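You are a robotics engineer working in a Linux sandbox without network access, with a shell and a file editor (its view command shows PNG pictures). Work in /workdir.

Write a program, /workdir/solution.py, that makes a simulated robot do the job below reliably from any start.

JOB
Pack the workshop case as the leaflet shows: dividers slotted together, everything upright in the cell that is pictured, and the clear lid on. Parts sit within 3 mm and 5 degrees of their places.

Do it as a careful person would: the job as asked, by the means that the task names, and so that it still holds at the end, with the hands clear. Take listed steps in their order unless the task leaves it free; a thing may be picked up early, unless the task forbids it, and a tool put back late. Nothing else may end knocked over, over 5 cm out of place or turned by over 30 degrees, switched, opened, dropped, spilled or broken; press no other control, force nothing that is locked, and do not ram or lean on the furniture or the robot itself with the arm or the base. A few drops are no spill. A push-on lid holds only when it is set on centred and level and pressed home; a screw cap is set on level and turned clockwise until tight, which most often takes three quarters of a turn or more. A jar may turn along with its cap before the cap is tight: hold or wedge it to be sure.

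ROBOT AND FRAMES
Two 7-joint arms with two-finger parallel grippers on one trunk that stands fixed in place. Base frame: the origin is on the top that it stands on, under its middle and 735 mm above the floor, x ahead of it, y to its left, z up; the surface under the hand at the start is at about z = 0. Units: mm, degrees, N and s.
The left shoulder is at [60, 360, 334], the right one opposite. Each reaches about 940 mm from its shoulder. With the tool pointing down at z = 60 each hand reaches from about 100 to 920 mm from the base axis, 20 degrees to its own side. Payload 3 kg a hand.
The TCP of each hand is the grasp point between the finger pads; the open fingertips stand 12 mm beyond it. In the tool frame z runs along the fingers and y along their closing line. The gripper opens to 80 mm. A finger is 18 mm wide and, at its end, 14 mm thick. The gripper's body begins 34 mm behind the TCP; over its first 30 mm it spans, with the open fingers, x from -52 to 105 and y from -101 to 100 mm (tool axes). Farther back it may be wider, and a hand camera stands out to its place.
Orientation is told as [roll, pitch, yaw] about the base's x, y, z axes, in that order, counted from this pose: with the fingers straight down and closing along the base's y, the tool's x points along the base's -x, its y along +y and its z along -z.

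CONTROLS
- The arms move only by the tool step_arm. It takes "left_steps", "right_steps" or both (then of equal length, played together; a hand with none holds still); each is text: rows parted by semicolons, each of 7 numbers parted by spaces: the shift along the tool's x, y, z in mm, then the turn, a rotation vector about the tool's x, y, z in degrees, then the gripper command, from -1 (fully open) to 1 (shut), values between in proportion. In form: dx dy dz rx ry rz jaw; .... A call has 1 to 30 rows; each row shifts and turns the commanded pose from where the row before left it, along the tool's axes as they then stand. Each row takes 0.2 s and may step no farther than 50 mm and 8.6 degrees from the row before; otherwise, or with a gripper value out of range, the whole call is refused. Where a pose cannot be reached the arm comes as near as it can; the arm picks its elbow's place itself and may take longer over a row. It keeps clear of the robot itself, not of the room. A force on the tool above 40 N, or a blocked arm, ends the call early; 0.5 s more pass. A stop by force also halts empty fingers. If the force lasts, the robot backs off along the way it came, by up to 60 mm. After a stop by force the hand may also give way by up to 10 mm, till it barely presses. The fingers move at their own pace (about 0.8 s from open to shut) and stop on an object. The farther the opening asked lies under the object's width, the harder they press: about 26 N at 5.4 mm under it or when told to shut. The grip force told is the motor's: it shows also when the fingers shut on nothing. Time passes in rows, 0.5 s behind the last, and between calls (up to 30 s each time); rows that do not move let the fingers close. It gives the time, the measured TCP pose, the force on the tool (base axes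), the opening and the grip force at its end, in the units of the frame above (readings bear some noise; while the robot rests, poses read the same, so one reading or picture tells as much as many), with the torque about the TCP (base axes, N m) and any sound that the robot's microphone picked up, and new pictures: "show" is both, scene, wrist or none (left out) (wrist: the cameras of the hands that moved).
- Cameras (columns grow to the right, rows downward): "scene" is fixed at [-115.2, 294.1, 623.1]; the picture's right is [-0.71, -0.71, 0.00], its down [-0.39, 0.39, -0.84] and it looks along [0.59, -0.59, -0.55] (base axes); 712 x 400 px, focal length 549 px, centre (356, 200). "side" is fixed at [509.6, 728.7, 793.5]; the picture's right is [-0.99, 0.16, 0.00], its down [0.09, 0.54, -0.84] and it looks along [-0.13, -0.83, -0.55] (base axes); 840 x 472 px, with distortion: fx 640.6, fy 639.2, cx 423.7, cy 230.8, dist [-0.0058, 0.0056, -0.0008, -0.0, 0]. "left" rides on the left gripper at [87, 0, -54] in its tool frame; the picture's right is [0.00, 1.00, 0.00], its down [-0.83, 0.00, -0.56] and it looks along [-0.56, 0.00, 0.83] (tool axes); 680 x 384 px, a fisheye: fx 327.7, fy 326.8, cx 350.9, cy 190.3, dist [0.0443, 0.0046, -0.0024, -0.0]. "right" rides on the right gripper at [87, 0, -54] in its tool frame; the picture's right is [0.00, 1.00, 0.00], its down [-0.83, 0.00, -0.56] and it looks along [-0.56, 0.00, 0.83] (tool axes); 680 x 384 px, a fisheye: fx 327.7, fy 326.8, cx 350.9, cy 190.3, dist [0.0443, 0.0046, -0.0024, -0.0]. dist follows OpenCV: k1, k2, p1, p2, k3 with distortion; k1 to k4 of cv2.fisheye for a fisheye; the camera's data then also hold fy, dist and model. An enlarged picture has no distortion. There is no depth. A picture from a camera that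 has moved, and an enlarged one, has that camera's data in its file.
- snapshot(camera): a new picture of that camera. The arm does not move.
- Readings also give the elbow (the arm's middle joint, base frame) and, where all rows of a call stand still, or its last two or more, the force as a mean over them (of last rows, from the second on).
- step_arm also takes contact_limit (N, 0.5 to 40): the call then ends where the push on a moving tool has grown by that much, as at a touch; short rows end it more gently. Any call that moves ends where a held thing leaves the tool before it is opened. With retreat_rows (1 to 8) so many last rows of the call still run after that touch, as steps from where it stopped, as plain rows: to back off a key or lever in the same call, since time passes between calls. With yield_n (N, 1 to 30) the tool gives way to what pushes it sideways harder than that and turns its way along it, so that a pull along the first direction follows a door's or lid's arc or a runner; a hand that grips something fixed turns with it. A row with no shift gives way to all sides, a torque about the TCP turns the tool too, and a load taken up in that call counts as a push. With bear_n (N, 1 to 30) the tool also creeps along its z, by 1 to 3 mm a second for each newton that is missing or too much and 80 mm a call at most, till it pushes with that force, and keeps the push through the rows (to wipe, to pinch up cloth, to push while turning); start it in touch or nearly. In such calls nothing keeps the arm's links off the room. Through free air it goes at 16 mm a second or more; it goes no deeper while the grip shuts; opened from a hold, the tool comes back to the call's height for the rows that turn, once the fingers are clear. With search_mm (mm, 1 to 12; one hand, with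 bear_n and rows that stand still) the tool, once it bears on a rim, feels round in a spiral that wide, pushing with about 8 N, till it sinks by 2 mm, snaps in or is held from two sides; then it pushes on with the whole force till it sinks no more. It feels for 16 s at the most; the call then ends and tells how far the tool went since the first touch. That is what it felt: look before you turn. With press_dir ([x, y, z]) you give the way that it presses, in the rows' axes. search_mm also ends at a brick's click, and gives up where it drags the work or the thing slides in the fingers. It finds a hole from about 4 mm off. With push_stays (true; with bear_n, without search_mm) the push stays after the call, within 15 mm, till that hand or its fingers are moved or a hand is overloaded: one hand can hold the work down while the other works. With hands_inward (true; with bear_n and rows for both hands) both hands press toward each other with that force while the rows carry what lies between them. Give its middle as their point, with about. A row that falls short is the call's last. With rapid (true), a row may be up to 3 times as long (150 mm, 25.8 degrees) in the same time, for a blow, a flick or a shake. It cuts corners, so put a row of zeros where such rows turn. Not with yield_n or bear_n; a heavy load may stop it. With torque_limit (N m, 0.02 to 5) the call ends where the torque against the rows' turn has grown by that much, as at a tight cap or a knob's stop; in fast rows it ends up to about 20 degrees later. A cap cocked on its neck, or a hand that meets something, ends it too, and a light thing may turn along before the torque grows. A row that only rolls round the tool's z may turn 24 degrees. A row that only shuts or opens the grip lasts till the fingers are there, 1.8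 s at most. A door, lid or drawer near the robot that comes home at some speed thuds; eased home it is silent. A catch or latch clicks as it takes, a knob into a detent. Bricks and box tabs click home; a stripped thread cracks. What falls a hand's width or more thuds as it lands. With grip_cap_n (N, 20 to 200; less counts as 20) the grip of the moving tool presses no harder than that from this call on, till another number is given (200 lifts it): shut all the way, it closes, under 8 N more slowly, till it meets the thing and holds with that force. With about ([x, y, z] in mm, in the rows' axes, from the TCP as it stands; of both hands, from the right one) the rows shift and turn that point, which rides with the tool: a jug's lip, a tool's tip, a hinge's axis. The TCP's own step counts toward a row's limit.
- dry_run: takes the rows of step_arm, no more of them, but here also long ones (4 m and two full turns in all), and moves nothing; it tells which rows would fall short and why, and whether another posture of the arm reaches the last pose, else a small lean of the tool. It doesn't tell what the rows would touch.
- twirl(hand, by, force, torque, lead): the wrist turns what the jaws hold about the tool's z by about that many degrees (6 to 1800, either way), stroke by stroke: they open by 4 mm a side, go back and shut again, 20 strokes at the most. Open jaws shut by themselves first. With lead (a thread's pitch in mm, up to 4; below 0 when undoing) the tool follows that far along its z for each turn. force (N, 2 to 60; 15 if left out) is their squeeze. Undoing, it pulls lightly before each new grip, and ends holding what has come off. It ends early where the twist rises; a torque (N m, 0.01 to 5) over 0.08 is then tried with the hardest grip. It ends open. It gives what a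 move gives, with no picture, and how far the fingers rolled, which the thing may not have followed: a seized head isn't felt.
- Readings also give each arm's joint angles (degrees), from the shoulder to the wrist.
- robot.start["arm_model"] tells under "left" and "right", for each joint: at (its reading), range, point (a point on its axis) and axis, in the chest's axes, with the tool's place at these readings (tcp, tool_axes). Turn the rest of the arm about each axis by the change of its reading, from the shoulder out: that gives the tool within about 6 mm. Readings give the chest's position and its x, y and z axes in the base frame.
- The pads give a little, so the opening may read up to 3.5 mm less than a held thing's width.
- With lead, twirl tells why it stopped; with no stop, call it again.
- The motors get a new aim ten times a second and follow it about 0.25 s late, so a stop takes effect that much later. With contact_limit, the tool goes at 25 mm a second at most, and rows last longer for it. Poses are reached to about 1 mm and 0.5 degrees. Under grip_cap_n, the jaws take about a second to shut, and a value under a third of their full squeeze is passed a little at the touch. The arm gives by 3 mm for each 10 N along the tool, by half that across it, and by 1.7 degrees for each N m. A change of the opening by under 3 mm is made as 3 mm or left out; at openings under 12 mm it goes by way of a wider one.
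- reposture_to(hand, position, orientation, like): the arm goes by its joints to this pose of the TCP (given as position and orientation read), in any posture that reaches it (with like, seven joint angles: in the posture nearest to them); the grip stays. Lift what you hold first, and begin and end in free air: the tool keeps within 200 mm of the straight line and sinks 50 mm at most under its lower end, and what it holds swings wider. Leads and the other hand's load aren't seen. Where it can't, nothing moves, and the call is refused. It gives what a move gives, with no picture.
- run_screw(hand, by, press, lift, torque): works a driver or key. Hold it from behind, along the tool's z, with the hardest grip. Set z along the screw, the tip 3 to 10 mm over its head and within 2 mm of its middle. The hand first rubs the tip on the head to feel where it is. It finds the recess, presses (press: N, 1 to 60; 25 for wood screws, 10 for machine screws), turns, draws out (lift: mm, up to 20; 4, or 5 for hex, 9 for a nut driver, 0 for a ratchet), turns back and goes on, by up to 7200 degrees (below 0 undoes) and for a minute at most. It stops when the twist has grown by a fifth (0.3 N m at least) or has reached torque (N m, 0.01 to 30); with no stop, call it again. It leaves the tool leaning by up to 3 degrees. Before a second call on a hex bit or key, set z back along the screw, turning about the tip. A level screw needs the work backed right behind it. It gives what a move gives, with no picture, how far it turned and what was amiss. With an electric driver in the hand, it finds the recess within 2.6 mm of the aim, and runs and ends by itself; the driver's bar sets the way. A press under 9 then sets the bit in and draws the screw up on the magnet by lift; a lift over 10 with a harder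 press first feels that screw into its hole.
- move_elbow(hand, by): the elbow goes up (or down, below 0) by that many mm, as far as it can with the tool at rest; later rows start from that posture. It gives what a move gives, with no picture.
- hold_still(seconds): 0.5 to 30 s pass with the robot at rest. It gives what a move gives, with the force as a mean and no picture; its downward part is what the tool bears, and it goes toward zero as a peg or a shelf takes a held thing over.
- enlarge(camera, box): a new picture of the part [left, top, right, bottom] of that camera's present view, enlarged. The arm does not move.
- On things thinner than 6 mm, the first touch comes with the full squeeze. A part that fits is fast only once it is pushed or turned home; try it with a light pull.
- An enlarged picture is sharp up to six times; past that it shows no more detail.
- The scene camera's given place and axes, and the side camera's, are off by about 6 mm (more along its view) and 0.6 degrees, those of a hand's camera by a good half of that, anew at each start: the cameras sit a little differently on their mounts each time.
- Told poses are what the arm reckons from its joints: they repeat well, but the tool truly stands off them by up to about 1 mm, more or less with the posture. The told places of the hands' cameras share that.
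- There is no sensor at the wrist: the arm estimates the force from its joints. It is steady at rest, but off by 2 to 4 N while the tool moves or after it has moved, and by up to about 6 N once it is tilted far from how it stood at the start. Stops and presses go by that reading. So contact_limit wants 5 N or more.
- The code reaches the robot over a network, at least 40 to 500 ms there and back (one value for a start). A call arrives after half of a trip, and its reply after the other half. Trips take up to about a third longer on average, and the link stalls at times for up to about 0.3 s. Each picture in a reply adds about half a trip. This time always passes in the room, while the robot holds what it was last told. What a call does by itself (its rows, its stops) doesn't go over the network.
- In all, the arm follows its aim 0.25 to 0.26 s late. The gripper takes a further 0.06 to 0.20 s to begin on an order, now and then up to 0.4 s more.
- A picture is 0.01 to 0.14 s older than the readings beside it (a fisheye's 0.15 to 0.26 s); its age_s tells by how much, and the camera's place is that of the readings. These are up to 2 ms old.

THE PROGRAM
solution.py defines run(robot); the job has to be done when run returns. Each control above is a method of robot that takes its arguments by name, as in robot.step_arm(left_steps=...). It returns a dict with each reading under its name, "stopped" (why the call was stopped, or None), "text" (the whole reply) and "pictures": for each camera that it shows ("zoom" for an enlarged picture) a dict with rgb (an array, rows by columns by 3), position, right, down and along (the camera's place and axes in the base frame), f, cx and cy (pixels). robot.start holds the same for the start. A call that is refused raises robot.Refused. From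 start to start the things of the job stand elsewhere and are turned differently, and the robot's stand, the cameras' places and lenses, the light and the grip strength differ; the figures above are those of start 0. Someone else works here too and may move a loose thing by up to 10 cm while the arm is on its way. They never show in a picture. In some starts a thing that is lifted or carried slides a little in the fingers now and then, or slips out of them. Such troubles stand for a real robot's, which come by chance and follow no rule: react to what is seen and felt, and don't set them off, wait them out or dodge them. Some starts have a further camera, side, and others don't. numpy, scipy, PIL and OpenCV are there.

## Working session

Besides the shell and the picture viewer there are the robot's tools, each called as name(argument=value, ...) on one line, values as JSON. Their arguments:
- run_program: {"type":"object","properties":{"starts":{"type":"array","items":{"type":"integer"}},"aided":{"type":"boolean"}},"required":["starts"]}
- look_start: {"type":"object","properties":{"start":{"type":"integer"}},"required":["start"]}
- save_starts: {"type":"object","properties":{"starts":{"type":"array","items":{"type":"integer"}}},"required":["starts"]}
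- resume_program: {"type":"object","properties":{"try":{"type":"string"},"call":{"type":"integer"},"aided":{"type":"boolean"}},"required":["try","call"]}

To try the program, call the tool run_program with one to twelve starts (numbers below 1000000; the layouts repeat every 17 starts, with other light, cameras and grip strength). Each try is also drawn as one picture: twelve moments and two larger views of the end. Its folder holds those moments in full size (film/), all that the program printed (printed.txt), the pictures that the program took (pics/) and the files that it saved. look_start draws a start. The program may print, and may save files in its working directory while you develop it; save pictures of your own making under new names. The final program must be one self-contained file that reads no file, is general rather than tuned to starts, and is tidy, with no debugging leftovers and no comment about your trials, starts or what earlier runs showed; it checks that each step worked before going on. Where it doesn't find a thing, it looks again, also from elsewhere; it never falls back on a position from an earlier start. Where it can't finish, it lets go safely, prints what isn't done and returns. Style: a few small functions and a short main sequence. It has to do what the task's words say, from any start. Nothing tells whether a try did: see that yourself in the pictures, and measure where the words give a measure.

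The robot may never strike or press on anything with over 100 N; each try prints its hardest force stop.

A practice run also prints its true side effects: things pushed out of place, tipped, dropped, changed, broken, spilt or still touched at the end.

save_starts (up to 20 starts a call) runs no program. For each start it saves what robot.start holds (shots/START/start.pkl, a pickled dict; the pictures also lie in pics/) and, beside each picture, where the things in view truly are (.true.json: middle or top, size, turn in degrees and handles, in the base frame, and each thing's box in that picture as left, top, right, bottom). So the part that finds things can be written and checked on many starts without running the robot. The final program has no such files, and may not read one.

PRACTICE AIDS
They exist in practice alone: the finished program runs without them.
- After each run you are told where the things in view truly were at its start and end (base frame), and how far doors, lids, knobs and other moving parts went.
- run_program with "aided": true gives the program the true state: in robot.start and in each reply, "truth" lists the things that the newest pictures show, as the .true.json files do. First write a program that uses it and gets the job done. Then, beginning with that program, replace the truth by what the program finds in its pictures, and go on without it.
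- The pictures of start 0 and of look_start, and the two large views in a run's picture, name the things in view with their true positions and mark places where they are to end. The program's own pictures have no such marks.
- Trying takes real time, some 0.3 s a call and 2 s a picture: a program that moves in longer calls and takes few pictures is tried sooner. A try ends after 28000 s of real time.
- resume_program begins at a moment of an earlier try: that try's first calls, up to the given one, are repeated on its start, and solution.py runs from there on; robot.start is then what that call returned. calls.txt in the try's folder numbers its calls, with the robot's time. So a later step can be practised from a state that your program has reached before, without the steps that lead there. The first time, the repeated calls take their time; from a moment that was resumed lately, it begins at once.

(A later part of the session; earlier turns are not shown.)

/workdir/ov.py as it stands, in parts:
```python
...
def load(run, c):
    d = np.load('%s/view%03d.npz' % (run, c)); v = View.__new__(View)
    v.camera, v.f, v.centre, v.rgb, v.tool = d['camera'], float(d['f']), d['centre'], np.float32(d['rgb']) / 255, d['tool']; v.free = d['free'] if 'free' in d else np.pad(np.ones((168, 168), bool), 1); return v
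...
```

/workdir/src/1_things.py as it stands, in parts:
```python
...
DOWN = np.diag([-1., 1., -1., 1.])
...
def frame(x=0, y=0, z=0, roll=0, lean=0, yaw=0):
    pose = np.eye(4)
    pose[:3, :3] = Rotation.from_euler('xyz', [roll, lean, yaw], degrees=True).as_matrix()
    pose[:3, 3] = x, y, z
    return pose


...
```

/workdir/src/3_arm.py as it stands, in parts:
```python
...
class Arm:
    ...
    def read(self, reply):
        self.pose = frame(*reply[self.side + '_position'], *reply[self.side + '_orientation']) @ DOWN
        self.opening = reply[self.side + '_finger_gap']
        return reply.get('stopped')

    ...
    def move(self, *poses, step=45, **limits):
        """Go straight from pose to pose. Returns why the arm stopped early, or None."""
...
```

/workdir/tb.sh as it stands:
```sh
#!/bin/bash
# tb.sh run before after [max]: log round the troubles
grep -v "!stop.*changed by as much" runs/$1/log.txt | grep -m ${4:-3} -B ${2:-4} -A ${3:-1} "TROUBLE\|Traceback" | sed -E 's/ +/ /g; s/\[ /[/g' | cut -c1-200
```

run_program(starts=[0,1,4,5], aided=true)

```text
start 0: the program ran to its end; ended at 723 s after 449 calls; force stops 0; side effects: none; picture: runs/025_start0/film.png
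truly, at the start (base frame, mm): workshop case middle [307.0, -370.0, 25.0], turned -90.0 degrees; long divider middle [402.0, -205.0, 22.0], turned 0.0 degrees; short divider middle [457.0, -155.0, 22.0], turned 0.0 degrees; short divider middle [457.0, -105.0, 22.0], turned 0.0 degrees; short divider middle [322.0, -155.0, 22.0], turned 0.0 degrees; pink note cube middle [492.0, -550.0, 31.0], turned -90.0 degrees; yellow note cube middle [327.0, -632.0, 31.0], turned -90.0 degrees; green note cube middle [242.0, -550.0, 31.0], turned -90.0 degrees; blue note cube middle [492.0, -632.0, 31.0], turned -90.0 degrees; pin tub middle [409.0, -632.0, 31.0], turned -90.0 degrees; timer middle [327.0, -550.0, 28.0], turned -90.0 degrees; magnet tub middle [232.0, -102.0, 31.0], turned -90.0 degrees; red sticker roll middle [409.0, -550.0, 19.0], turned -90.0 degrees; green sticker roll middle [242.0, -632.0, 19.0], turned -90.0 degrees; clear lid middle [467.0, -370.0, 37.0], turned -90.0 degrees; blue ink cartridge middle [487.0, 15.0, 60.0], turned -90.0 degrees
truly, at the end (base frame, mm): workshop case middle [305.0, -371.0, 25.0], turned -91.0 degrees; long divider middle [305.0, -371.0, 28.0], turned -90.0 degrees; short divider middle [306.0, -315.0, 28.0], turned -1.0 degrees; short divider middle [305.0, -427.0, 28.0], turned -1.0 degrees; short divider middle [306.0, -371.0, 28.0], turned -1.0 degrees; pink note cube middle [334.0, -287.0, 37.0], turned -91.0 degrees; yellow note cube middle [332.0, -343.0, 37.0], turned -91.0 degrees; green note cube middle [334.0, -400.0, 37.0], turned -91.0 degrees; blue note cube middle [334.0, -456.0, 37.0], turned -1.0 degrees; pin tub middle [278.0, -287.0, 37.0], turned -137.0 degrees; timer middle [276.0, -342.0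, 34.0], turned -90.0 degrees; magnet tub middle [275.0, -454.0, 37.0], turned -91.0 degrees; red sticker roll middle [278.0, -399.0, 25.0], turned -107.0 degrees; green sticker roll middle [278.0, -397.0, 47.0], turned -113.0 degrees; clear lid middle [306.0, -371.0, 63.0], turned -91.0 degrees; red barrel middle [487.0, 265.0, 55.0], turned -90.0 degrees
The case is packed and its lid is on.

start 1: the program ran to its end; ended at 722 s after 445 calls; force stops 0; side effects: none; picture: runs/025_start1/film.png
truly, at the start (base frame, mm): workshop case middle [250.0, -363.0, 25.0], turned -89.0 degrees; long divider middle [343.0, -197.0, 22.0], turned 1.0 degrees; short divider middle [397.0, -146.0, 22.0], turned 1.0 degrees; short divider middle [396.0, -96.0, 22.0], turned 1.0 degrees; short divider middle [262.0, -148.0, 22.0], turned 1.0 degrees; pink note cube middle [437.0, -541.0, 31.0], turned -89.0 degrees; yellow note cube middle [273.0, -625.0, 31.0], turned -89.0 degrees; green note cube middle [187.0, -544.0, 31.0], turned -89.0 degrees; blue note cube middle [438.0, -623.0, 31.0], turned -89.0 degrees; pin tub middle [355.0, -624.0, 31.0], turned -89.0 degrees; timer middle [272.0, -543.0, 28.0], turned -89.0 degrees; magnet tub middle [171.0, -96.0, 31.0], turned -89.0 degrees; red sticker roll middle [354.0, -542.0, 19.0], turned -89.0 degrees; green sticker roll middle [188.0, -626.0, 19.0], turned -89.0 degrees; clear lid middle [410.0, -361.0, 37.0], turned -89.0 degrees; blue ink cartridge middle [487.0, 15.0, 60.0], turned -90.0 degrees
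truly, at the end (base frame, mm): workshop case middle [272.0, -366.0, 25.0], turned -87.0 degrees; long divider middle [273.0, -366.0, 28.0], turned -87.0 degrees; short divider middle [270.0, -309.0, 28.0], turned 3.0 degrees; short divider middle [272.0, -366.0, 28.0], turned 2.0 degrees; short divider middle [276.0, -421.0, 28.0], turned 2.0 degrees; pink note cube middle [296.0, -280.0, 37.0], turned -88.0 degrees; yellow note cube middle [300.0, -337.0, 37.0], turned -178.0 degrees; green note cube middle [302.0, -392.0, 37.0], turned -87.0 degrees; blue note cube middle [305.0, -449.0, 37.0], turned 93.0 degrees; pin tub middle [241.0, -282.0, 37.0], turned -117.0 degrees; timer middle [243.0, -339.0, 34.0], turned -87.0 degrees; magnet tub middle [249.0, -451.0, 37.0], turned -87.0 degrees; red sticker roll middle [246.0, -395.0, 25.0], turned -87.0 degrees; green sticker roll middle [246.0, -395.0, 47.0], turned -86.0 degrees; clear lid middle [273.0, -365.0, 63.0], turned -87.0 degrees; red barrel middle [487.0, 265.0, 55.0], turned -90.0 degrees
something is in the way of the red roll
The case is packed and its lid is on.

start 4: the program ran to its end; ended at 612 s after 442 calls; force stops 0; side effects: none; picture: runs/025_start4/film.png
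truly, at the start (base frame, mm): workshop case middle [263.0, -375.0, 25.0], turned -88.0 degrees; long divider middle [353.0, -207.0, 22.0], turned 2.0 degrees; short divider middle [407.0, -156.0, 22.0], turned 2.0 degrees; short divider middle [406.0, -106.0, 22.0], turned 2.0 degrees; short divider middle [272.0, -160.0, 22.0], turned 2.0 degrees; pink note cube middle [453.0, -550.0, 31.0], turned -88.0 degrees; yellow note cube middle [291.0, -636.0, 31.0], turned -88.0 degrees; green note cube middle [204.0, -557.0, 31.0], turned -88.0 degrees; blue note cube middle [456.0, -631.0, 31.0], turned -88.0 degrees; pin tub middle [373.0, -634.0, 31.0], turned -88.0 degrees; timer middle [289.0, -554.0, 28.0], turned -88.0 degrees; magnet tub middle [181.0, -109.0, 31.0], turned -88.0 degrees; red sticker roll middle [370.0, -552.0, 19.0], turned -88.0 degrees; green sticker roll middle [206.0, -639.0, 19.0], turned -88.0 degrees; clear lid middle [423.0, -370.0, 37.0], turned -88.0 degrees; blue ink cartridge middle [487.0, 15.0, 60.0], turned -90.0 degrees
truly, at the end (base frame, mm): workshop case middle [284.0, -375.0, 25.0], turned -89.0 degrees; long divider middle [284.0, -375.0, 28.0], turned -89.0 degrees; short divider middle [283.0, -319.0, 28.0], turned 1.0 degrees; short divider middle [284.0, -375.0, 28.0], turned 1.0 degrees; short divider middle [285.0, -431.0, 28.0], turned 1.0 degrees; pink note cube middle [310.0, -291.0, 37.0], turned -89.0 degrees; yellow note cube middle [312.0, -346.0, 37.0], turned -179.0 degrees; green note cube middle [313.0, -403.0, 37.0], turned -89.0 degrees; blue note cube middle [314.0, -459.0, 37.0], turned 91.0 degrees; pin tub middle [254.0, -292.0, 37.0], turned -133.0 degrees; timer middle [254.0, -348.0,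 34.0], turned -89.0 degrees; magnet tub middle [257.0, -460.0, 37.0], turned -88.0 degrees; red sticker roll middle [256.0, -404.0, 25.0], turned -87.0 degrees; green sticker roll middle [257.0, -403.0, 47.0], turned -88.0 degrees; clear lid middle [284.0, -376.0, 63.0], turned -89.0 degrees; red barrel middle [487.0, 265.0, 55.0], turned -90.0 degrees
The case is packed and its lid is on.

start 5: the program ran to its end; ended at 622 s after 419 calls; force stops 0; side effects: none; picture: runs/025_start5/film.png
truly, at the start (base frame, mm): workshop case middle [290.0, -375.0, 25.0], turned -89.0 degrees; long divider middle [382.0, -208.0, 22.0], turned 1.0 degrees; short divider middle [436.0, -157.0, 22.0], turned 1.0 degrees; short divider middle [435.0, -107.0, 22.0], turned 1.0 degrees; short divider middle [301.0, -159.0, 22.0], turned 1.0 degrees; pink note cube middle [478.0, -551.0, 31.0], turned -89.0 degrees; yellow note cube middle [314.0, -636.0, 31.0], turned -89.0 degrees; green note cube middle [228.0, -556.0, 31.0], turned -89.0 degrees; blue note cube middle [479.0, -633.0, 31.0], turned -89.0 degrees; pin tub middle [396.0, -635.0, 31.0], turned -89.0 degrees; timer middle [313.0, -554.0, 28.0], turned -89.0 degrees; magnet tub middle [210.0, -108.0, 31.0], turned -89.0 degrees; red sticker roll middle [395.0, -553.0, 19.0], turned -89.0 degrees; green sticker roll middle [229.0, -638.0, 19.0], turned -89.0 degrees; clear lid middle [450.0, -372.0, 37.0], turned -89.0 degrees; blue ink cartridge middle [487.0, 15.0, 60.0], turned -90.0 degrees
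truly, at the end (base frame, mm): workshop case middle [289.0, -376.0, 25.0], turned -89.0 degrees; long divider middle [289.0, -375.0, 28.0], turned -89.0 degrees; short divider middle [289.0, -375.0, 28.0], turned 1.0 degrees; short divider middle [289.0, -319.0, 28.0], turned 1.0 degrees; short divider middle [290.0, -431.0, 28.0], turned 1.0 degrees; pink note cube middle [316.0, -291.0, 37.0], turned -89.0 degrees; yellow note cube middle [317.0, -346.0, 37.0], turned -179.0 degrees; green note cube middle [317.0, -404.0, 37.0], turned -89.0 degrees; blue note cube middle [318.0, -459.0, 37.0], turned 91.0 degrees; pin tub middle [260.0, -289.0, 37.0], turned -119.0 degrees; timer middle [260.0, -348.0, 34.0], turned -89.0 degrees; magnet tub middle [260.0, -460.0, 37.0], turned -89.0 degrees; red sticker roll middle [261.0, -404.0, 25.0], turned -88.0 degrees; green sticker roll middle [262.0, -404.0, 47.0], turned -101.0 degrees; clear lid middle [289.0, -376.0, 63.0], turned -89.0 degrees; red barrel middle [487.0, 265.0, 55.0], turned -90.0 degrees
The case is packed and its lid is on.
```

View /workdir/runs/025_start1/film.png

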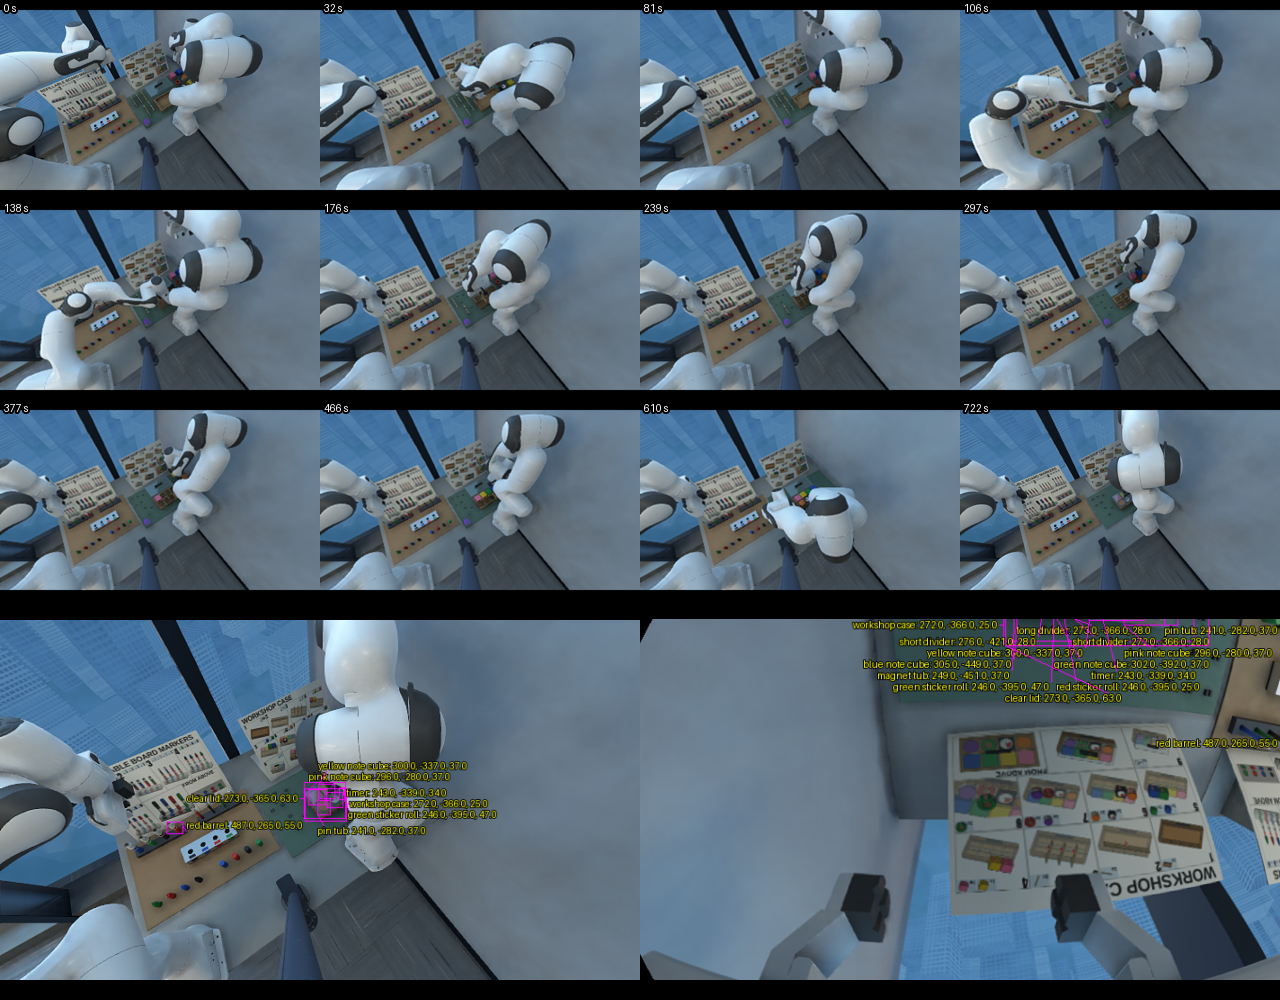

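```bash
cd /workdir && ./tb.sh 025_start1 8 8; grep -h "END" runs/025*/log.txt; cat v/mc1.txt
```

```text
 note left [0.32 0.24 16.62 0.04 -0.05 0.02] 16.395305170226756
 fit 324 case [271.68 -366.32 42.02 -0.12 0.08 -87.59] d [-0.28 -0.18 0.02 -0.12 0.08 0.02] sup 0.88 score 0.00 TRUE [272.0, -365.0] top 42.0 yaw -87.0 tilt 0
 fit 324 timer [242.51 -340.06 54.4 0.41 -0.06 -87.47] d [0.52 -0.08 0.29 0.53 -0.14 0.11] sup 1.00 score 0.00 TRUE [243.0, -339.0] top 54.0 yaw -87.0 tilt 0
 note result [0.52 -0.08 0.12 0.58]
pick [call 324 t 537] red roll right yaw 0 lean 32 off [0. 0. 6.95] twist 0 gap 62
 fit 327 red roll [353.63 -542.81 30.24 0. 0.04 0. ] d [0.42 -0.41 0.02 0. 0.02 0. ] sup 0.69 score 0.00 TRUE [354.0, -542.0] top 30.0 yaw -89.0 tilt 0
 fit 327 red roll [353.63 -542.81 30.24 0. 0.02 0. ] d [0.42 -0.41 0.02 0. 0.02 0. ] sup 0.69 score 0.91 TRUE [354.0, -542.0] top 30.0 yaw -89.0 tilt 0
 !stop call 329 stopped in row 10 (right hand): the arm was blocked (forearm on something outside); the commanded pose is now the measured one
 TROUBLE call 329 something is in the way of the red roll
survey [call 331 t 551]
 leaflet [524. -374. 5.5]; case [272. -366.1 -87.6]; red roll [353.5 -542.7 0. ]; magnet t [171.4 -97.1 -0. ]; green ro [187.6 -626.3 -0. ]; lid [408.7 -362.6 90.5]
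pick [call 340 t 563] red roll right yaw 0 lean 32 off [0. 0. 6.95] twist 0 gap 62
 fit 343 red roll [353.49 -542.98 30.08 0.01 0.03 -0.01] d [-0.03 -0.3 -0.13 0. 0.03 -0.01] sup 0.67 score 0.00 TRUE [354.0, -542.0] top 30.0 yaw -89.0 tilt 0
 fit 343 red roll [353.49 -542.98 30.08 0. 0.03 -0.01] d [-0.03 -0.3 -0.13 0. 0.03 -0.01] sup 0.67 score 0.90 TRUE [354.0, -542.0] top 30.0 yaw -89.0 tilt 0
put_in [call 348 t 582] right red roll gap 48.8 yaw 3 drop 27.7
 fit 351 red roll [245.51 -395.95 94.27 -0.52 1.07 2.24] d [0.29 -1.03 -0.22 -0.45 0.95 0. ] sup 0.67 score 0.00 TRUE [246.0, -395.0] top 95.0 yaw -87.0 tilt 0
 fit 351 red roll [244.98 -396.04 94.69 -0.19 0.26 2.24] d [-0.2 -0.1 0.21 -0.19 0.26 0. ] sup 0.61 score 0.78 TRUE [246.0, -395.0] top 95.0 yaw -87.0 tilt 0
END t 722.6 calls 449 real 767
END t 721.6 calls 445 real 767
END t 612.1 calls 442 real 691
END t 622.0 calls 419 real 693
5 L 0 False ['<case to [ 269. -333.  -93.]>→-273 d0'] ['blue cu r ψ-93 θ0→ASIDE[ 497. -631.]', 'blue cu r ψ-93 θ0→ASIDE[ 497. -631.]', 'FAIL '] 375s
7 L 0 False ['<case to [ 284. -283.  -89.]>→ASIDE[ 496. -620.]'] ['blue cu r ψ-89 θ4→ASIDE[ 496. -620.]', 'blue cu r ψ-89 θ4→ASIDE[ 496. -620.]', 'FAIL case moved\n'] 313s
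```

```bash
cd /workdir && python3 - <<'EOF'
import pickle, numpy as np
C = pickle.load(open('runs/025_start1/calls.pkl','rb'))
for i in list(range(322,332))+list(range(340,348)):
    n,k,r = C[i]
    print(i+1, n, r.get('right_position'), r.get('right_orientation'), r.get('right_elbow'), r.get('right_joint angles'), r.get('right_wrist_force'), (r.get('stopped') or '')[:60])
print(C[328][2]['text'])
EOF
grep -h "blocked" runs/0*/log.txt | cut -c1-150 | sort | uniq -c; cat kin.py | head -50; cat body.py | head -40
```

```text
323 hold_still [243.4, -338.7, 126.0] [-1.6, 32.4, 2.1] [52.0, -526.9, 615.0] [-119.7, 33.8, 113.3, 170.6, -32.5, 65.8, 29.2] [-0.7, 1.0, -2.9] 
324 enlarge None None None None None 
325 step_arm [352.9, -541.0, 86.7] [-0.1, 32.4, -0.1] [114.1, -560.0, 587.1] [-96.5, 31.4, 67.2, 142.9, -45.3, 68.4, 9.5] [-1.8, 3.5, -0.6] 
326 hold_still [352.8, -540.8, 87.0] [-0.2, 32.3, -0.1] [113.0, -559.0, 587.0] [-96.7, 31.3, 67.4, 143.0, -45.3, 68.3, 9.5] [-1.6, 2.8, -0.6] 
327 enlarge None None None None None 
328 step_arm [353.6, -543.1, 82.3] [-0.1, 32.3, -0.1] [115.9, -563.2, 584.0] [-95.7, 32.1, 66.1, 142.5, -46.1, 68.1, 9.8] [-1.7, 3.0, -4.3] 
329 step_arm [352.6, -546.4, 41.1] [-0.2, 32.0, -0.2] [137.9, -577.9, 564.0] [-87.2, 35.4, 55.3, 141.1, -50.2, 63.7, 12.1] [-1.4, 2.9, -2.8] stopped in row 10 (right hand): the arm was blocked (forearm
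330 step_arm [352.6, -546.4, 41.0] [-0.2, 32.0, -0.2] [137.9, -577.9, 564.0] [-87.3, 35.5, 55.3, 141.1, -50.3, 63.7, 12.1] [-1.3, 2.8, -2.9] 
331 step_arm [352.1, -546.4, 140.4] [-0.2, 31.9, -0.2] [103.0, -492.0, 629.9] [-107.6, 18.3, 80.1, 144.5, -32.5, 68.3, -1.0] [-1.9, 2.6, -4.2] 
332 step_arm [405.7, -574.9, 309.7] [0.1, 28.2, 0.2] [55.9, -485.1, 635.9] [-130.2, 23.1, 110.2, 126.8, -27.6, 91.8, -6.5] [-1.0, 1.7, -4.3] 
341 step_arm [354.8, -544.1, 87.9] [-0.2, 32.0, 0.2] [232.0, -315.0, 608.0] [-141.8, -23.4, 119.7, 145.9, 8.6, 52.3, -32.6] [-1.8, 1.2, -3.6] 
342 hold_still [354.8, -543.7, 88.1] [-0.2, 31.9, 0.1] [231.0, -315.9, 608.1] [-141.6, -23.2, 119.6, 146.0, 8.6, 52.2, -32.5] [-2.1, 1.1, -3.6] 
343 enlarge None None None None None 
344 step_arm [353.5, -543.2, 81.7] [0.1, 32.3, -0.2] [239.1, -314.0, 604.0] [-143.0, -24.6, 121.2, 145.7, 10.1, 52.1, -33.2] [-1.2, 1.3, -2.3] 
345 step_arm [353.6, -542.7, 37.1] [-0.1, 31.9, -0.2] [279.8, -291.8, 565.8] [-146.3, -34.5, 127.6, 144.1, 21.7, 47.5, -40.2] [0.0, 1.0, -1.5] 
346 step_arm [353.6, -542.6, 36.9] [-0.2, 31.9, 0.2] [280.0, -291.1, 566.0] [-146.2, -34.5, 127.6, 144.2, 21.6, 47.3, -40.4] [-1.0, 0.5, -1.7] 
347 hold_still [353.6, -542.6, 36.9] [-0.2, 31.9, 0.2] [280.0, -291.8, 566.1] [-146.2, -34.5, 127.6, 144.2, 21.6, 47.3, -40.4] [-1.0, 0.6, -1.7] 
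348 step_arm [353.6, -542.9, 87.5] [-0.1, 31.9, 0.3] [238.9, -292.0, 598.0] [-136.5, -27.3, 115.6, 146.0, 14.3, 52.9, -37.0] [0.0, 0.7, -3.5] 
t: 548.3
left_position: [398.5, 249.3, 360.4]
left_orientation: [-0.2, 0.1, -90.1]
left_wrist_force: [-1.6, 0.7, 1.4]
left_ft_torque: [-0.02, -0.11, -0.15]
left_finger_gap: 13.5
left_finger_force: 0.1
left_joint angles: [-95.7, 62.2, 129.6, 144.5, -42.9, 87.2, -32.5]
left_elbow: [98.0, 620.1, 527.9]
right_position: [352.6, -546.4, 41.1]
right_orientation: [-0.2, 32.0, -0.2]
right_wrist_force: [-1.4, 2.9, -2.8]
right_ft_torque: [-0.2, -0.07, 0.13]
right_finger_gap: 62.5
right_finger_force: 0.0
right_joint angles: [-87.2, 35.4, 55.3, 141.1, -50.2, 63.7, 12.1]
right_elbow: [137.9, -577.9, 564.0]
right joints allow a turn about the tool's z of: [120.0, -230.0]
the right forearm leant on something, up to 105 N
chest position: [-0.1, 0.1, 334.2]
chest axes: [[1.0, 0.0, 0.0], [0.0, 1.0, 0.0], [0.0, 0.0, 1.0]]
head pan, tilt: [-33.7, 61.0]
hardest press of base, trunk or arm so far: 105 N
stops so far: 1
stopped in row 10 (right hand): the arm was blocked (forearm on something outside); the commanded pose is now the measured one
      1    !stop call 329 stopped in row 10 (right hand): the arm was blocked (forearm on something outside); the commanded pose is now the measured one
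      1    !stop call 405 stopped in row 2 (right hand): the arm was blocked (arm near the robot's body); the commanded pose is now the measured one
      1    !stop call 407 stopped in row 1 (right hand): the arm was blocked (arm near the robot's body); the commanded pose is now the measured one
import numpy as np,pickle
from scipy.spatial.transform import Rotation as Rot
from scipy.optimize import least_squares
from lib import rot
st=pickle.load(open('shots/0/start.pkl','rb'))
def rod(a,t):
    K=np.array([[0,-a[2],a[1]],[a[2],0,-a[0]],[-a[1],a[0],0]]);return np.eye(3)+np.sin(t)*K+(1-np.cos(t))*K@K
class Kin:
    def __init__(s,hand='right'):
        m=st['arm_model'][hand];s.at=np.array(m['at']);s.rng=np.array(m['range']);c=np.array(st['chest position'])
        s.pt=np.array(m['point'])+c;s.ax=np.array(m['axis']);s.ax/=np.linalg.norm(s.ax,axis=1)[:,None];s.tcp=np.array(m['tcp'])+c;s.R0=np.array(m['tool_axes']).T
    def fk(s,q,full=False):
        R=np.eye(3);t=np.zeros(3);P=[];A=[]
        for i in range(7):
            P.append(R@s.pt[i]+t);A.append(R@s.ax[i])
            Q=rod(s.ax[i],np.radians(q[i]-s.at[i]));t=t+R@(s.pt[i]-Q@s.pt[i]);R=R@Q
        if full: return R@s.tcp+t,R@s.R0,np.array(P),np.array(A)
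        return R@s.tcp+t,R@s.R0
    def ik(s,p,R,q0,w=0.0,it=150,margin=2,qn=None):
        q=np.array(q0,float);lo=s.rng[:,0]+margin;hi=s.rng[:,1]-margin
        for k in range(it):
            pp,RR,P,A=s.fk(q,True)
            e=np.r_[p-pp,200*Rot.from_matrix(R@RR.T).as_rotvec()]
            if np.abs(e).max()<0.02: break
            J=np.vstack([np.cross(A,pp-P).T,200*A.T])
            free=np.ones(7,bool)
            for _ in range(3):
                Jf=J*free;dq=np.degrees(Jf.T@np.linalg.solve(Jf@Jf.T+25*np.eye(6),e))
                bad=((q>=hi)&(dq>0))|((q<=lo)&(dq<0))
                if not bad.any():break
                free&=~bad
            dq*=min(1,10/max(np.abs(dq).max(),1e-9));q=np.clip(q+dq,lo,hi)
        return q,np.abs(e).max()
if __name__=='__main__':
    k=Kin();print(k.fk([-12.2,-12.6,11.1,150.5,0.8,75.8,-2.7]))
    rng=np.random.default_rng(0)
    for p,rpy in [([222,-335,55],[0,0,0]),([250,-363,50],[0,0,90])]:
        sols=[]
        for i in range(150):
            q,e=k.ik(np.array(p),rot(rpy),rng.uniform(k.rng[:,0],k.rng[:,1]),it=80)
            if e<.1:
                _,_,P,_=k.fk(q,True)
                if P[3][2]>250: sols.append(np.r_[q,P[3],P[4]])
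        print(p,rpy)
        for s in sorted(sols,key=lambda s:s[4]): print(np.round(s).astype(int))
def run(robot):
    C={h:list(here(robot.start,h)) for h in ('left','right')}
    def go(h,p,o,jaw=-1,step=45,**kw):
        rows=rows_between(*C[h],p,rot(o),jaw,step)
        r=robot.step_arm(**{h+'_steps':';'.join(rows)},**kw);C[h]=[np.array(p,float),rot(o)]
        if r['stopped'] or kw:
            print(p,o,brief(r,h)[:330]);r=robot.hold_still(seconds=.5);print('   ',brief(r,h));C[h]=list(here(r,h))
        return r
    def z(h,box):
        robot.hold_still(seconds=.5);robot.enlarge(camera=h,box=box)
    h='right'
    go('left',[400,250,360],[0,0,0])
    go(h,[400,-560,200],[0,0,0]);go(h,[400,-580,120],[0,0,0]);go(h,[400,-620,120],[0,0,0],step=2,contact_limit=6)
    go(h,[400,-540,150],[0,0,0]);go(h,[400,-540,150],[0,0,-90]);go(h,[400,-625,100],[0,0,-90]);go(h,[400,-670,100],[0,0,-90],step=2,contact_limit=6)
    go(h,[400,-500,170],[0,0,-90]);go(h,[400,-500,170],[0,0,0]);go(h,[380,-500,170],[0,35,90]);go(h,[380,-615,110],[0,35,90]);go(h,[380,-660,110],[0,35,90],step=2,contact_limit=6)
    go(h,[380,-500,170],[0,35,90]);go(h,[380,-400,170],[0,15,0]);go(h,[335,-370,100],[0,15,0],1)
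    go(h,[335,-370,60],[0,15,0],1);go(h,[335,-370,10],[0,15,0],1,step=2,contact_limit=6)
    go(h,[335,-370,100],[0,15,0],1);go(h,[364.5,-350,100],[0,15,0],1);go(h,[364.5,-350,70],[0,15,0],1);go(h,[364.5,-350,30],[0,15,0],1,step=2,contact_limit=6)
    go(h,[364.5,-350,120],[0,15,0],1)
    go(h,[400,-250,120],[0,10,90]);z(h,[200,180,500,200])
    go(h,[400,-250,120],[0,35,0]);go(h,[400,-205,60],[0,35,0]);z(h,[250,180,450,200])
```

```bash
cd /workdir && python3 - <<'EOF'
import pickle, numpy as np, glob, re
for d in sorted(glob.glob('runs/0[12]*')):
    try: C = pickle.load(open(d+'/calls.pkl','rb'))
    except Exception as e: continue
    if not C or not isinstance(C[0], tuple) or len(C[0])<3: continue
    E = [(i+1, r) for i,(n,k,r) in enumerate(C) if r.get('right_elbow')]
    if not E: continue
    i, r = min(E, key=lambda e: e[1]['right_elbow'][1])
    hp = re.findall(r'hardest press[^\n]*: (\d+) N', ' '.join(e[1]['text'] for e in E))
    lean = sorted(set(re.findall(r'the \w+ \w+ leant[^\n]*', '\n'.join(e[1]['text'] for e in E))))
    print(d, len(C), 'call', i, r['right_elbow'], r['right_position'], r['right_orientation'], r['right_joint angles'], max(map(int,hp)) if hp else None, lean[:2])
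EOF
python3 - <<'EOF'
import pickle
s=pickle.load(open('/workdir/shots/0/start.pkl','rb'))
import numpy as np
np.set_printoptions(precision=2,suppress=True)
for k,v in s['arm_model']['right'].items(): print(k, np.array(v).tolist())
EOF
```

```text
runs/023_start1 9 call 3 [-12.1, -308.0, 648.0] [379.1, -500.0, 620.5] [0.0, 0.3, 0.1] [-31.4, -30.4, 4.8, 105.2, 2.4, 105.4, -26.6] None []
runs/024_start1 8 call 3 [-12.1, -308.0, 648.0] [379.2, -499.8, 620.4] [0.0, 0.3, 0.1] [-31.4, -30.4, 4.8, 105.2, 2.4, 105.4, -26.6] None []
runs/025_start0 449 call 399 [176.0, -459.2, 623.0] [243.1, -632.7, 37.9] [-0.5, 36.2, 62.2] [-31.4, 13.5, -16.7, 158.8, -99.8, 30.3, -12.1] None []
runs/025_start1 445 call 305 [55.9, -579.2, 576.9] [271.7, -544.1, 54.6] [-0.3, 31.9, 0.8] [-111.7, 35.0, 69.8, 153.9, -59.6, 65.3, 13.0] 105 ['the right forearm leant on something, up to 105 N']
runs/025_start4 442 call 371 [106.3, -504.1, 623.0] [217.0, -625.5, 33.9] [0.1, -0.4, -89.1] [-73.1, 13.1, 1.7, 166.1, -46.6, 0.6, 64.3] None []
runs/025_start5 419 call 369 [161.0, -495.0, 614.0] [228.8, -637.8, 36.9] [0.2, 48.4, 60.2] [-62.1, 16.8, 18.8, 159.3, -99.4, 52.7, -7.6] None []
at [-18.83, -20.42, 0.4, 144.76, 0.19, 55.7, -18.5]
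range [[-164.0, 164.0], [-99.0, 99.0], [-164.0, 164.0], [6.0, 174.0], [-164.0, 164.0], [-33.0, 179.0], [-209.0, 119.0]]
point [[60.0, -360.0, 0.0], [60.0, -360.0, 0.0], [-44.4, -324.4, 296.2], [29.0, -348.8, 325.0], [373.8, -464.2, 176.5], [373.8, -464.2, 176.5], [457.2, -492.2, 69.4]]
axis [[0.0, 0.0, 1.0], [0.3227, 0.9465, 0.0], [-0.3303, 0.1126, 0.9372], [0.3165, 0.9486, -0.0024], [0.7828, -0.2627, -0.5641], [0.3183, 0.948, 0.0003], [-0.0006, 0.0005, -1.0]]
slides [False, False, False, False, False, False, False]
tcp [457.1, -492.2, -30.6]
tool_axes [[-1.0, 0.001, 0.0006], [0.001, 1.0, 0.0005], [-0.0006, 0.0005, -1.0]]
```

```bash
cd /workdir && ls runs/022_start1 runs/017_start6 | head -30; head -c 900 runs/022_start1/calls.txt; python3 - <<'EOF'
import pickle, numpy as np, glob, re
C = pickle.load(open('runs/025_start1/calls.pkl','rb'))
for i,(n,k,r) in enumerate(C):
    if n=='step_arm' and 'right_steps' in k and (len(k['right_steps'].split(';'))>6) and 150<i<400:
        print(i+1, np.round(r['right_position']), np.round(r['right_orientation']), np.round(r['right_elbow']), np.round(r['right_joint angles']))
EOF
```

```text
runs/017_start6:
calls.txt
film
film.png
log.pkl
log.txt
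pics
printed.txt
solution.py
view006.npz
view009.npz
view012.npz
view015.npz
view018.npz
view021.npz
view024.npz
view028.npz
view031.npz
view034.npz
view037.npz
view045.npz
view048.npz
view051.npz
view056.npz
view059.npz
view062.npz
view067.npz
view070.npz
view073.npz
view078.npz
1 0.9 s step_arm
2 1.9 s step_arm
3 6.0 s step_arm
4 8.8 s step_arm
5 10.1 s hold_still
6 10.3 s enlarge
7 20.4 s step_arm
8 21.7 s hold_still
9 21.9 s enlarge
10 25.6 s step_arm
11 26.8 s hold_still
12 27.1 s enlarge
13 32.1 s step_arm
14 33.4 s hold_still
15 33.7 s enlarge
16 37.3 s step_arm
17 38.6 s hold_still
18 38.8 s enlarge
19 41.4 s step_arm
20 42.7 s hold_still
21 42.9 s enlarge
22 45.5 s step_arm
23 46.8 s hold_still
24 47.1 s enlarge
25 69.8 s step_arm
26 71.0 s hold_still
27 71.3 s enlarge
28 74.1 s step_arm
29 77.1 s step_arm
30 78.2 s step_arm
31 79.5 s hold_still
32 79.8 s enlarge
33 84.0 s step_arm
34 90.1 s step_arm
35 91.8 s step_arm
36 92.7 s step_arm
37 97.1 s step_arm
38 100.3 s step_arm
39 101.6 s hold_still
40 101.8 s enlarge
41 104.4 s step_arm
42 105.7 s hold_still
43 106.0 s enlarge
44 108.5 s step_arm
45 109.8 s hold_still
46 110.0 s enlarge
47 129.1 s step_ar153 [ 300. -423.   67.] [-1. 16.  2.] [ 130. -362.  653.] [-54.  -3.  42. 172.  -6.  26.  -9.]
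154 [ 299. -418.   64.] [-0. 16.  2.] [ 134. -367.  652.] [-53.  -2.  42. 172.  -6.  25.  -8.]
155 [ 299. -421.   61.] [-0. 16.  2.] [ 137. -375.  651.] [-54.  -1.  41. 172.  -9.  25.  -7.]
156 [ 300. -420.   39.] [ 0. 16.  2.] [ 162. -420.  639.] [-54.   7.  34. 170. -28.  22.   6.]
162 [ 436. -542.  103.] [ 0. 16.  1.] [ 171. -450.  628.] [-57.  12.  32. 142. -19.  44. -10.]
166 [ 436. -541.   54.] [ 0. 16.  0.] [ 195. -488.  602.] [-56.  21.  29. 141. -29.  39.  -2.]
170 [ 296. -282.  116.] [-0. 17.  2.] [  27. -271.  647.] [-27. -22.  52. 171.  32.  44.  -9.]
181 [ 296. -280.   59.] [-0. 16.  2.] [ 139. -334.  650.] [-40.   0.  58. 171.  10.  25.   7.]
187 [ 273. -625.  103.] [  0.  -0. -89.] [ 112. -399.  654.] [-85.  -4.  36. 167.   8.  16.  32.]
191 [ 273. -626.   52.] [ -0.  -0. -90.] [ 110. -489.  630.] [-82.  11.  22. 163. -32.   8.  62.]
195 [ 424. -552.  104.] [ -0.  -0. -88.] [ 135. -454.  638.] [-85.   9.  53. 153. -21.  22.  75.]
196 [ 424. -552.   51.] [ -0.  -0. -88.] [ 162. -506.  608.] [-70.  20.  34. 150. -41.  17.  90.]
200 [ 424. -553.  104.] [ 0. 20. 93.] [ 136. -455.  637.] [-85.  10.  55. 152. -69.  26. -60.]
204 [ 424. -551.   54.] [-0. 20. 92.] [ 152. -522.  602.] [-79.  23.  48. 148. -88.  33. -45.]
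208 [ 299. -338.  119.] [ 0. 20.  3.] [  41. -235.  635.] [-46. -26.  61. 170.  33.  50. -21.]
225 [ 185. -544.  105.] [ 0. 32.  0.] [ 127. -310.  650.] [-90. -18.  54. 173.  -9.  43. -33.]
229 [ 188. -545.   54.] [ 0. 32.  0.] [ 113. -450.  644.] [-95.   5.  47. 168. -44.  40.  -6.]
233 [ 302. -394.  119.] [-0. 32.  2.] [ 110. -300.  651.] [-63. -13.  61. 162.   8.  56. -14.]
250 [ 436. -623.  104.] [-0. 28. 90.] [ 134. -500.  620.] [-86.  18.  52. 145. -84.  35. -52.]
254 [ 438. -624.   55.] [ 0. 28. 91.] [ 151. -546.  586.] [-80.  28.  45. 141. -95.  40. -44.]
258 [ 304. -448.  119.] [  0.  28. -87.] [ 118. -288.  647.] [-81. -20.  55. 168.  52.  55.  15.]
269 [ 304. -448.   60.] [  0.  28. -87.] [ 134. -425.  645.] [-86.   5.  58. 168.  41.  32.  20.]
275 [ 355. -625.  103.] [ 0. 32. 60.] [ 122. -470.  635.] [-94.  11.  58. 151. -70.  44. -35.]
279 [ 355. -626.   55.] [-0. 32. 60.] [ 133. -533.  601.] [-87.  24.  50. 148. -84.  50. -24.]
283 [ 240. -284.  119.] [-0. 32. 33.] [  -1. -243.  633.] [-28. -26.  64. 170.  24.  59. -25.]
294 [ 241. -282.   61.] [-0. 35. 32.] [ 116. -262.  640.] [-76. -10. 108. 168.  11.  45. -14.]
300 [ 271. -544.  104.] [ 0. 32.  1.] [  25. -550.  598.] [-126.   33.   87.  156.  -52.   71.    8.]
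304 [ 272. -544.   55.] [-0. 32.  1.] [  56. -579.  576.] [-112.   35.   70.  154.  -60.   65.   13.]
308 [ 244. -339.  118.] [-0. 32.  2.] [  59. -524.  616.] [-118.   32.  111.  171.  -33.   63.   28.]
325 [ 353. -541.   87.] [-0. 32. -0.] [ 114. -560.  587.] [-96.  31.  67. 143. -45.  68.  10.]
329 [ 353. -546.   41.] [-0. 32. -0.] [ 138. -578.  564.] [-87.  35.  55. 141. -50.  64.  12.]
332 [ 406. -575.  310.] [ 0. 28.  0.] [  56. -485.  636.] [-130.   23.  110.  127.  -28.   92.   -6.]
335 [ 405. -405.  309.] [-0. 28. -0.] [  52. -480.  638.] [-127.   27.  126.  136.  -18.   91.   12.]
338 [ 405. -235.  311.] [ 0. 28.  0.] [  93. -429.  652.] [-115.   19.  134.  134.   -2.   86.   24.]
341 [ 355. -544.   88.] [-0. 32.  0.] [ 232. -315.  608.] [-142.  -23.  120.  146.    9.   52.  -33.]
345 [ 354. -543.   37.] [-0. 32. -0.] [ 280. -292.  566.] [-146.  -34.  128.  144.   22.   48.  -40.]
349 [ 245. -395.  101.] [-0. 32.  2.] [  85. -216.  626.] [-67. -27.  74. 171.  28.  55. -29.]
366 [172. -97. 105.] [  0.  28. -15.] [-113. -208.  565.] [-20. -44.  85. 164.  78.  75.  13.]
370 [172. -98.  54.] [ -0.  28. -15.] [ -88. -166.  551.] [-34. -44. 102. 161.  86.  71.   7.]
374 [ 249. -452.  119.] [ -0.  28. -12.] [  99. -240.  635.] [-73. -26.  61. 171.  23.  55. -27.]
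385 [ 250. -451.   61.] [ -0.  31. -13.] [ 124. -441.  644.] [-103.    8.   75.  168.  -22.   42.    7.]
391 [ 188. -626.   86.] [ 0. 52. 45.] [ 261. -243.  563.] [-130.  -41.  102.  171.  -33.   19.  -42.]
395 [ 188. -627.   37.] [ 0. 52. 44.] [ 310. -265.  521.] [-143.  -47.  118.  166.  -31.   13.  -36.]
399 [ 247. -396.  107.] [ 0. 52. 48.] [  79. -185.  609.] [-68. -28.  94. 167.   3.  58. -36.]
```

```bash
cd /workdir && sed -n 290,301p runs/025_start1/calls.txt; python3 - <<'EOF'
import pickle, numpy as np
C = pickle.load(open('runs/025_start1/calls.pkl','rb'))
for i in range(282,305):
    n,k,r = C[i]
    if r.get('right_position'): print(i+1, n, np.round(r['right_position']), np.round(r['right_orientation']), np.round(r['right_elbow']), np.round(r['right_joint angles']), r['right_finger_gap'])
for s in (0,4,5):
    C = pickle.load(open('runs/025_start%d/calls.pkl'%s,'rb'))
    print(s, [int(r['right_joint angles'][2]) for n,k,r in C if r.get('right_position')][::8])
    print(s, [int(r['left_joint angles'][2]) for n,k,r in C if r.get('right_position')][::8])
EOF
cp solution.py v/sol_025.py
cat src/1_things.py src/2_vision.py src/3_arm.py > solution.py; cat >> solution.py <<'EOF'

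def run(robot):
    robot.start['pictures'] = robot.step_arm(right_steps='0 0 0 0 0 0 -1', show='both')['pictures']
    def show(tag, r): print(tag, r['t'], np.round(r['right_position']), np.round(r['right_orientation']), np.round(r['right_elbow']), np.round(r['right_joint angles']), r.get('stopped'), r['text'].split('\n')[-1][:150]); return r
    class P:
        start = robot.start
        def step_arm(s, **k): return show('step', robot.step_arm(**k))
    a = Arm(P(), 'right', (60, -360, 334), (-135, 135), frame(420, -540, 450), (420, -380, 230), ())
    a.read(show('elbow', robot.move_elbow(hand='right', by=100)))
    a.read(show('elbow', robot.move_elbow(hand='right', by=100)))
    a.move(frame(400, -370, 230, lean=20) @ DOWN)
    a.read(show('elbow', robot.move_elbow(hand='right', by=100)))
    a.move(frame(271, -544, 140, lean=32) @ DOWN)
    a.read(show('elbow', robot.move_elbow(hand='right', by=100)))
    a.move(frame(400, -370, 230, lean=20) @ DOWN)
    a.read(show('repost', robot.reposture_to(hand='right', position=[400, -370, 230], orientation=[0, 20, 0], like=[0, -10, 0, 150, 0, 60, 0])))
    a.move(frame(271, -544, 140, lean=32) @ DOWN)
    a.move(frame(271, -544, 100, lean=32) @ DOWN)
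    a.read(show('elbow', robot.move_elbow(hand='right', by=100)))
    a.move(frame(271, -544, 140, lean=32) @ DOWN)
    a.move(frame(244, -339, 140, lean=32) @ DOWN)
    a.move(frame(244, -339, 100, lean=32) @ DOWN)
    a.read(show('elbow', robot.move_elbow(hand='right', by=100)))
    a.move(frame(244, -339, 140, lean=32) @ DOWN)
    a.move(frame(353, -541, 140, lean=32) @ DOWN)
    a.move(frame(353, -541, 87, lean=32) @ DOWN)
EOF
```

```text
290 494.1 s enlarge
291 495.6 s hold_still
292 495.9 s enlarge
293 497.1 s step_arm
294 500.6 s step_arm
295 501.8 s step_arm
296 503.0 s hold_still
297 504.3 s step_arm
298 505.6 s hold_still
299 505.9 s enlarge
300 509.3 s step_arm
301 510.6 s hold_still
283 step_arm [ 240. -284.  119.] [-0. 32. 33.] [  -1. -243.  633.] [-28. -26.  64. 170.  24.  59. -25.] 48.3
284 hold_still [ 240. -284.  119.] [-0. 32. 33.] [  -1. -243.  633.] [-28. -27.  64. 170.  24.  59. -25.] 48.3
286 hold_still [ 240. -284.  119.] [-0. 32. 33.] [  -1. -243.  633.] [-28. -27.  64. 170.  24.  59. -25.] 48.3
288 step_arm [ 240. -283.   96.] [-0. 34. 32.] [  50. -254.  643.] [-37. -18.  72. 169.  18.  53. -19.] 48.3
289 hold_still [ 240. -283.   96.] [-0. 34. 32.] [  50. -254.  643.] [-37. -18.  72. 169.  18.  54. -19.] 48.3
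291 hold_still [ 240. -283.   96.] [-0. 34. 32.] [  50. -254.  643.] [-37. -18.  72. 169.  18.  54. -19.] 48.3
293 step_arm [ 240. -282.   92.] [-1. 34. 32.] [  61. -258.  644.] [-40. -16.  74. 169.  16.  52. -18.] 48.3
294 step_arm [ 241. -282.   61.] [-0. 35. 32.] [ 116. -262.  640.] [-76. -10. 108. 168.  11.  45. -14.] 48.3
295 step_arm [ 241. -282.   61.] [-0. 35. 32.] [ 116. -262.  640.] [-76. -10. 108. 168.  11.  45. -14.] 57.3
296 hold_still [ 241. -282.   61.] [-0. 35. 32.] [ 116. -262.  640.] [-76. -10. 108. 168.  11.  45. -14.] 57.3
297 step_arm [ 241. -282.  111.] [-0. 35. 32.] [ 133. -462.  636.] [-93.  23. 110. 168. -29.  62.  17.] 57.3
298 hold_still [ 241. -282.  111.] [-0. 35. 32.] [ 134. -460.  636.] [-92.  23. 110. 167. -29.  62.  17.] 57.3
300 step_arm [ 271. -544.  104.] [ 0. 32.  1.] [  25. -550.  598.] [-126.   33.   87.  156.  -52.   71.    8.] 62.3
301 hold_still [ 271. -544.  104.] [ 0. 32.  1.] [  24. -549.  598.] [-126.   33.   87.  156.  -52.   71.    8.] 62.3
303 step_arm [ 272. -543.   99.] [ 0. 32.  0.] [  28. -552.  597.] [-124.   33.   85.  156.  -52.   70.    9.] 62.3
304 step_arm [ 272. -544.   55.] [-0. 32.  1.] [  56. -579.  576.] [-112.   35.   70.  154.  -60.   65.   13.] 62.3
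305 step_arm [ 272. -544.   55.] [-0. 32.  1.] [  56. -579.  577.] [-112.   35.   70.  154.  -60.   65.   13.] 49.5
0 [0, 0, 20, -6, -6, -6, 19, 14, 14, 25, 9, 8, 20, 2, 0, -3, 13, -11, 18, 17, -15, 0, -11, -8, -10, -6, -6, -6, -6, -13, 9, -13, 1, 1, -3, -3, 23, -8, -17, 6, 6, -10, -10, -10]
0 [5, -6, -6, 20, 43, 41, 22, 22, 22, 22, 22, 22, 22, 22, 22, 22, 22, 21, 21, 21, 21, 21, 21, 21, 21, 21, 21, 21, 21, 21, 21, 21, 21, 21, 21, 21, 21, 21, 21, 21, 21, 47, 45, 48]
4 [1, -3, 19, -5, -5, -5, -5, 24, 19, 19, 26, 16, 13, 27, 13, 10, 5, 26, 3, 25, 24, 6, 21, 9, 11, 7, 33, 32, 5, 25, 10, 20, 22, 18, 19, 1, 33, 51, 48, 49, 15, 15, 15]
4 [43, 22, 22, 43, 47, 58, 55, 133, 133, 133, 133, 133, 133, 133, 133, 133, 133, 133, 133, 133, 133, 133, 133, 133, 133, 133, 133, 133, 133, 133, 133, 133, 133, 133, 133, 133, 133, 133, 133, 133, 61, 61, 63]
5 [0, 0, 22, -6, -6, -6, 23, 18, 18, 23, 14, 14, 31, 11, 9, 4, 25, 3, 24, 23, 4, 20, 6, 5, 11, 13, 10, 37, 11, 27, 28, 13, 25, 51, 23, 22, 41, 39, 14, 14, 14]
5 [4, -5, -5, 21, 43, 41, 23, 23, 23, 23, 23, 23, 23, 23, 23, 23, 23, 23, 23, 23, 23, 23, 23, 23, 23, 23, 23, 23, 23, 23, 22, 22, 22, 22, 22, 22, 22, 22, 45, 45, 47]
```

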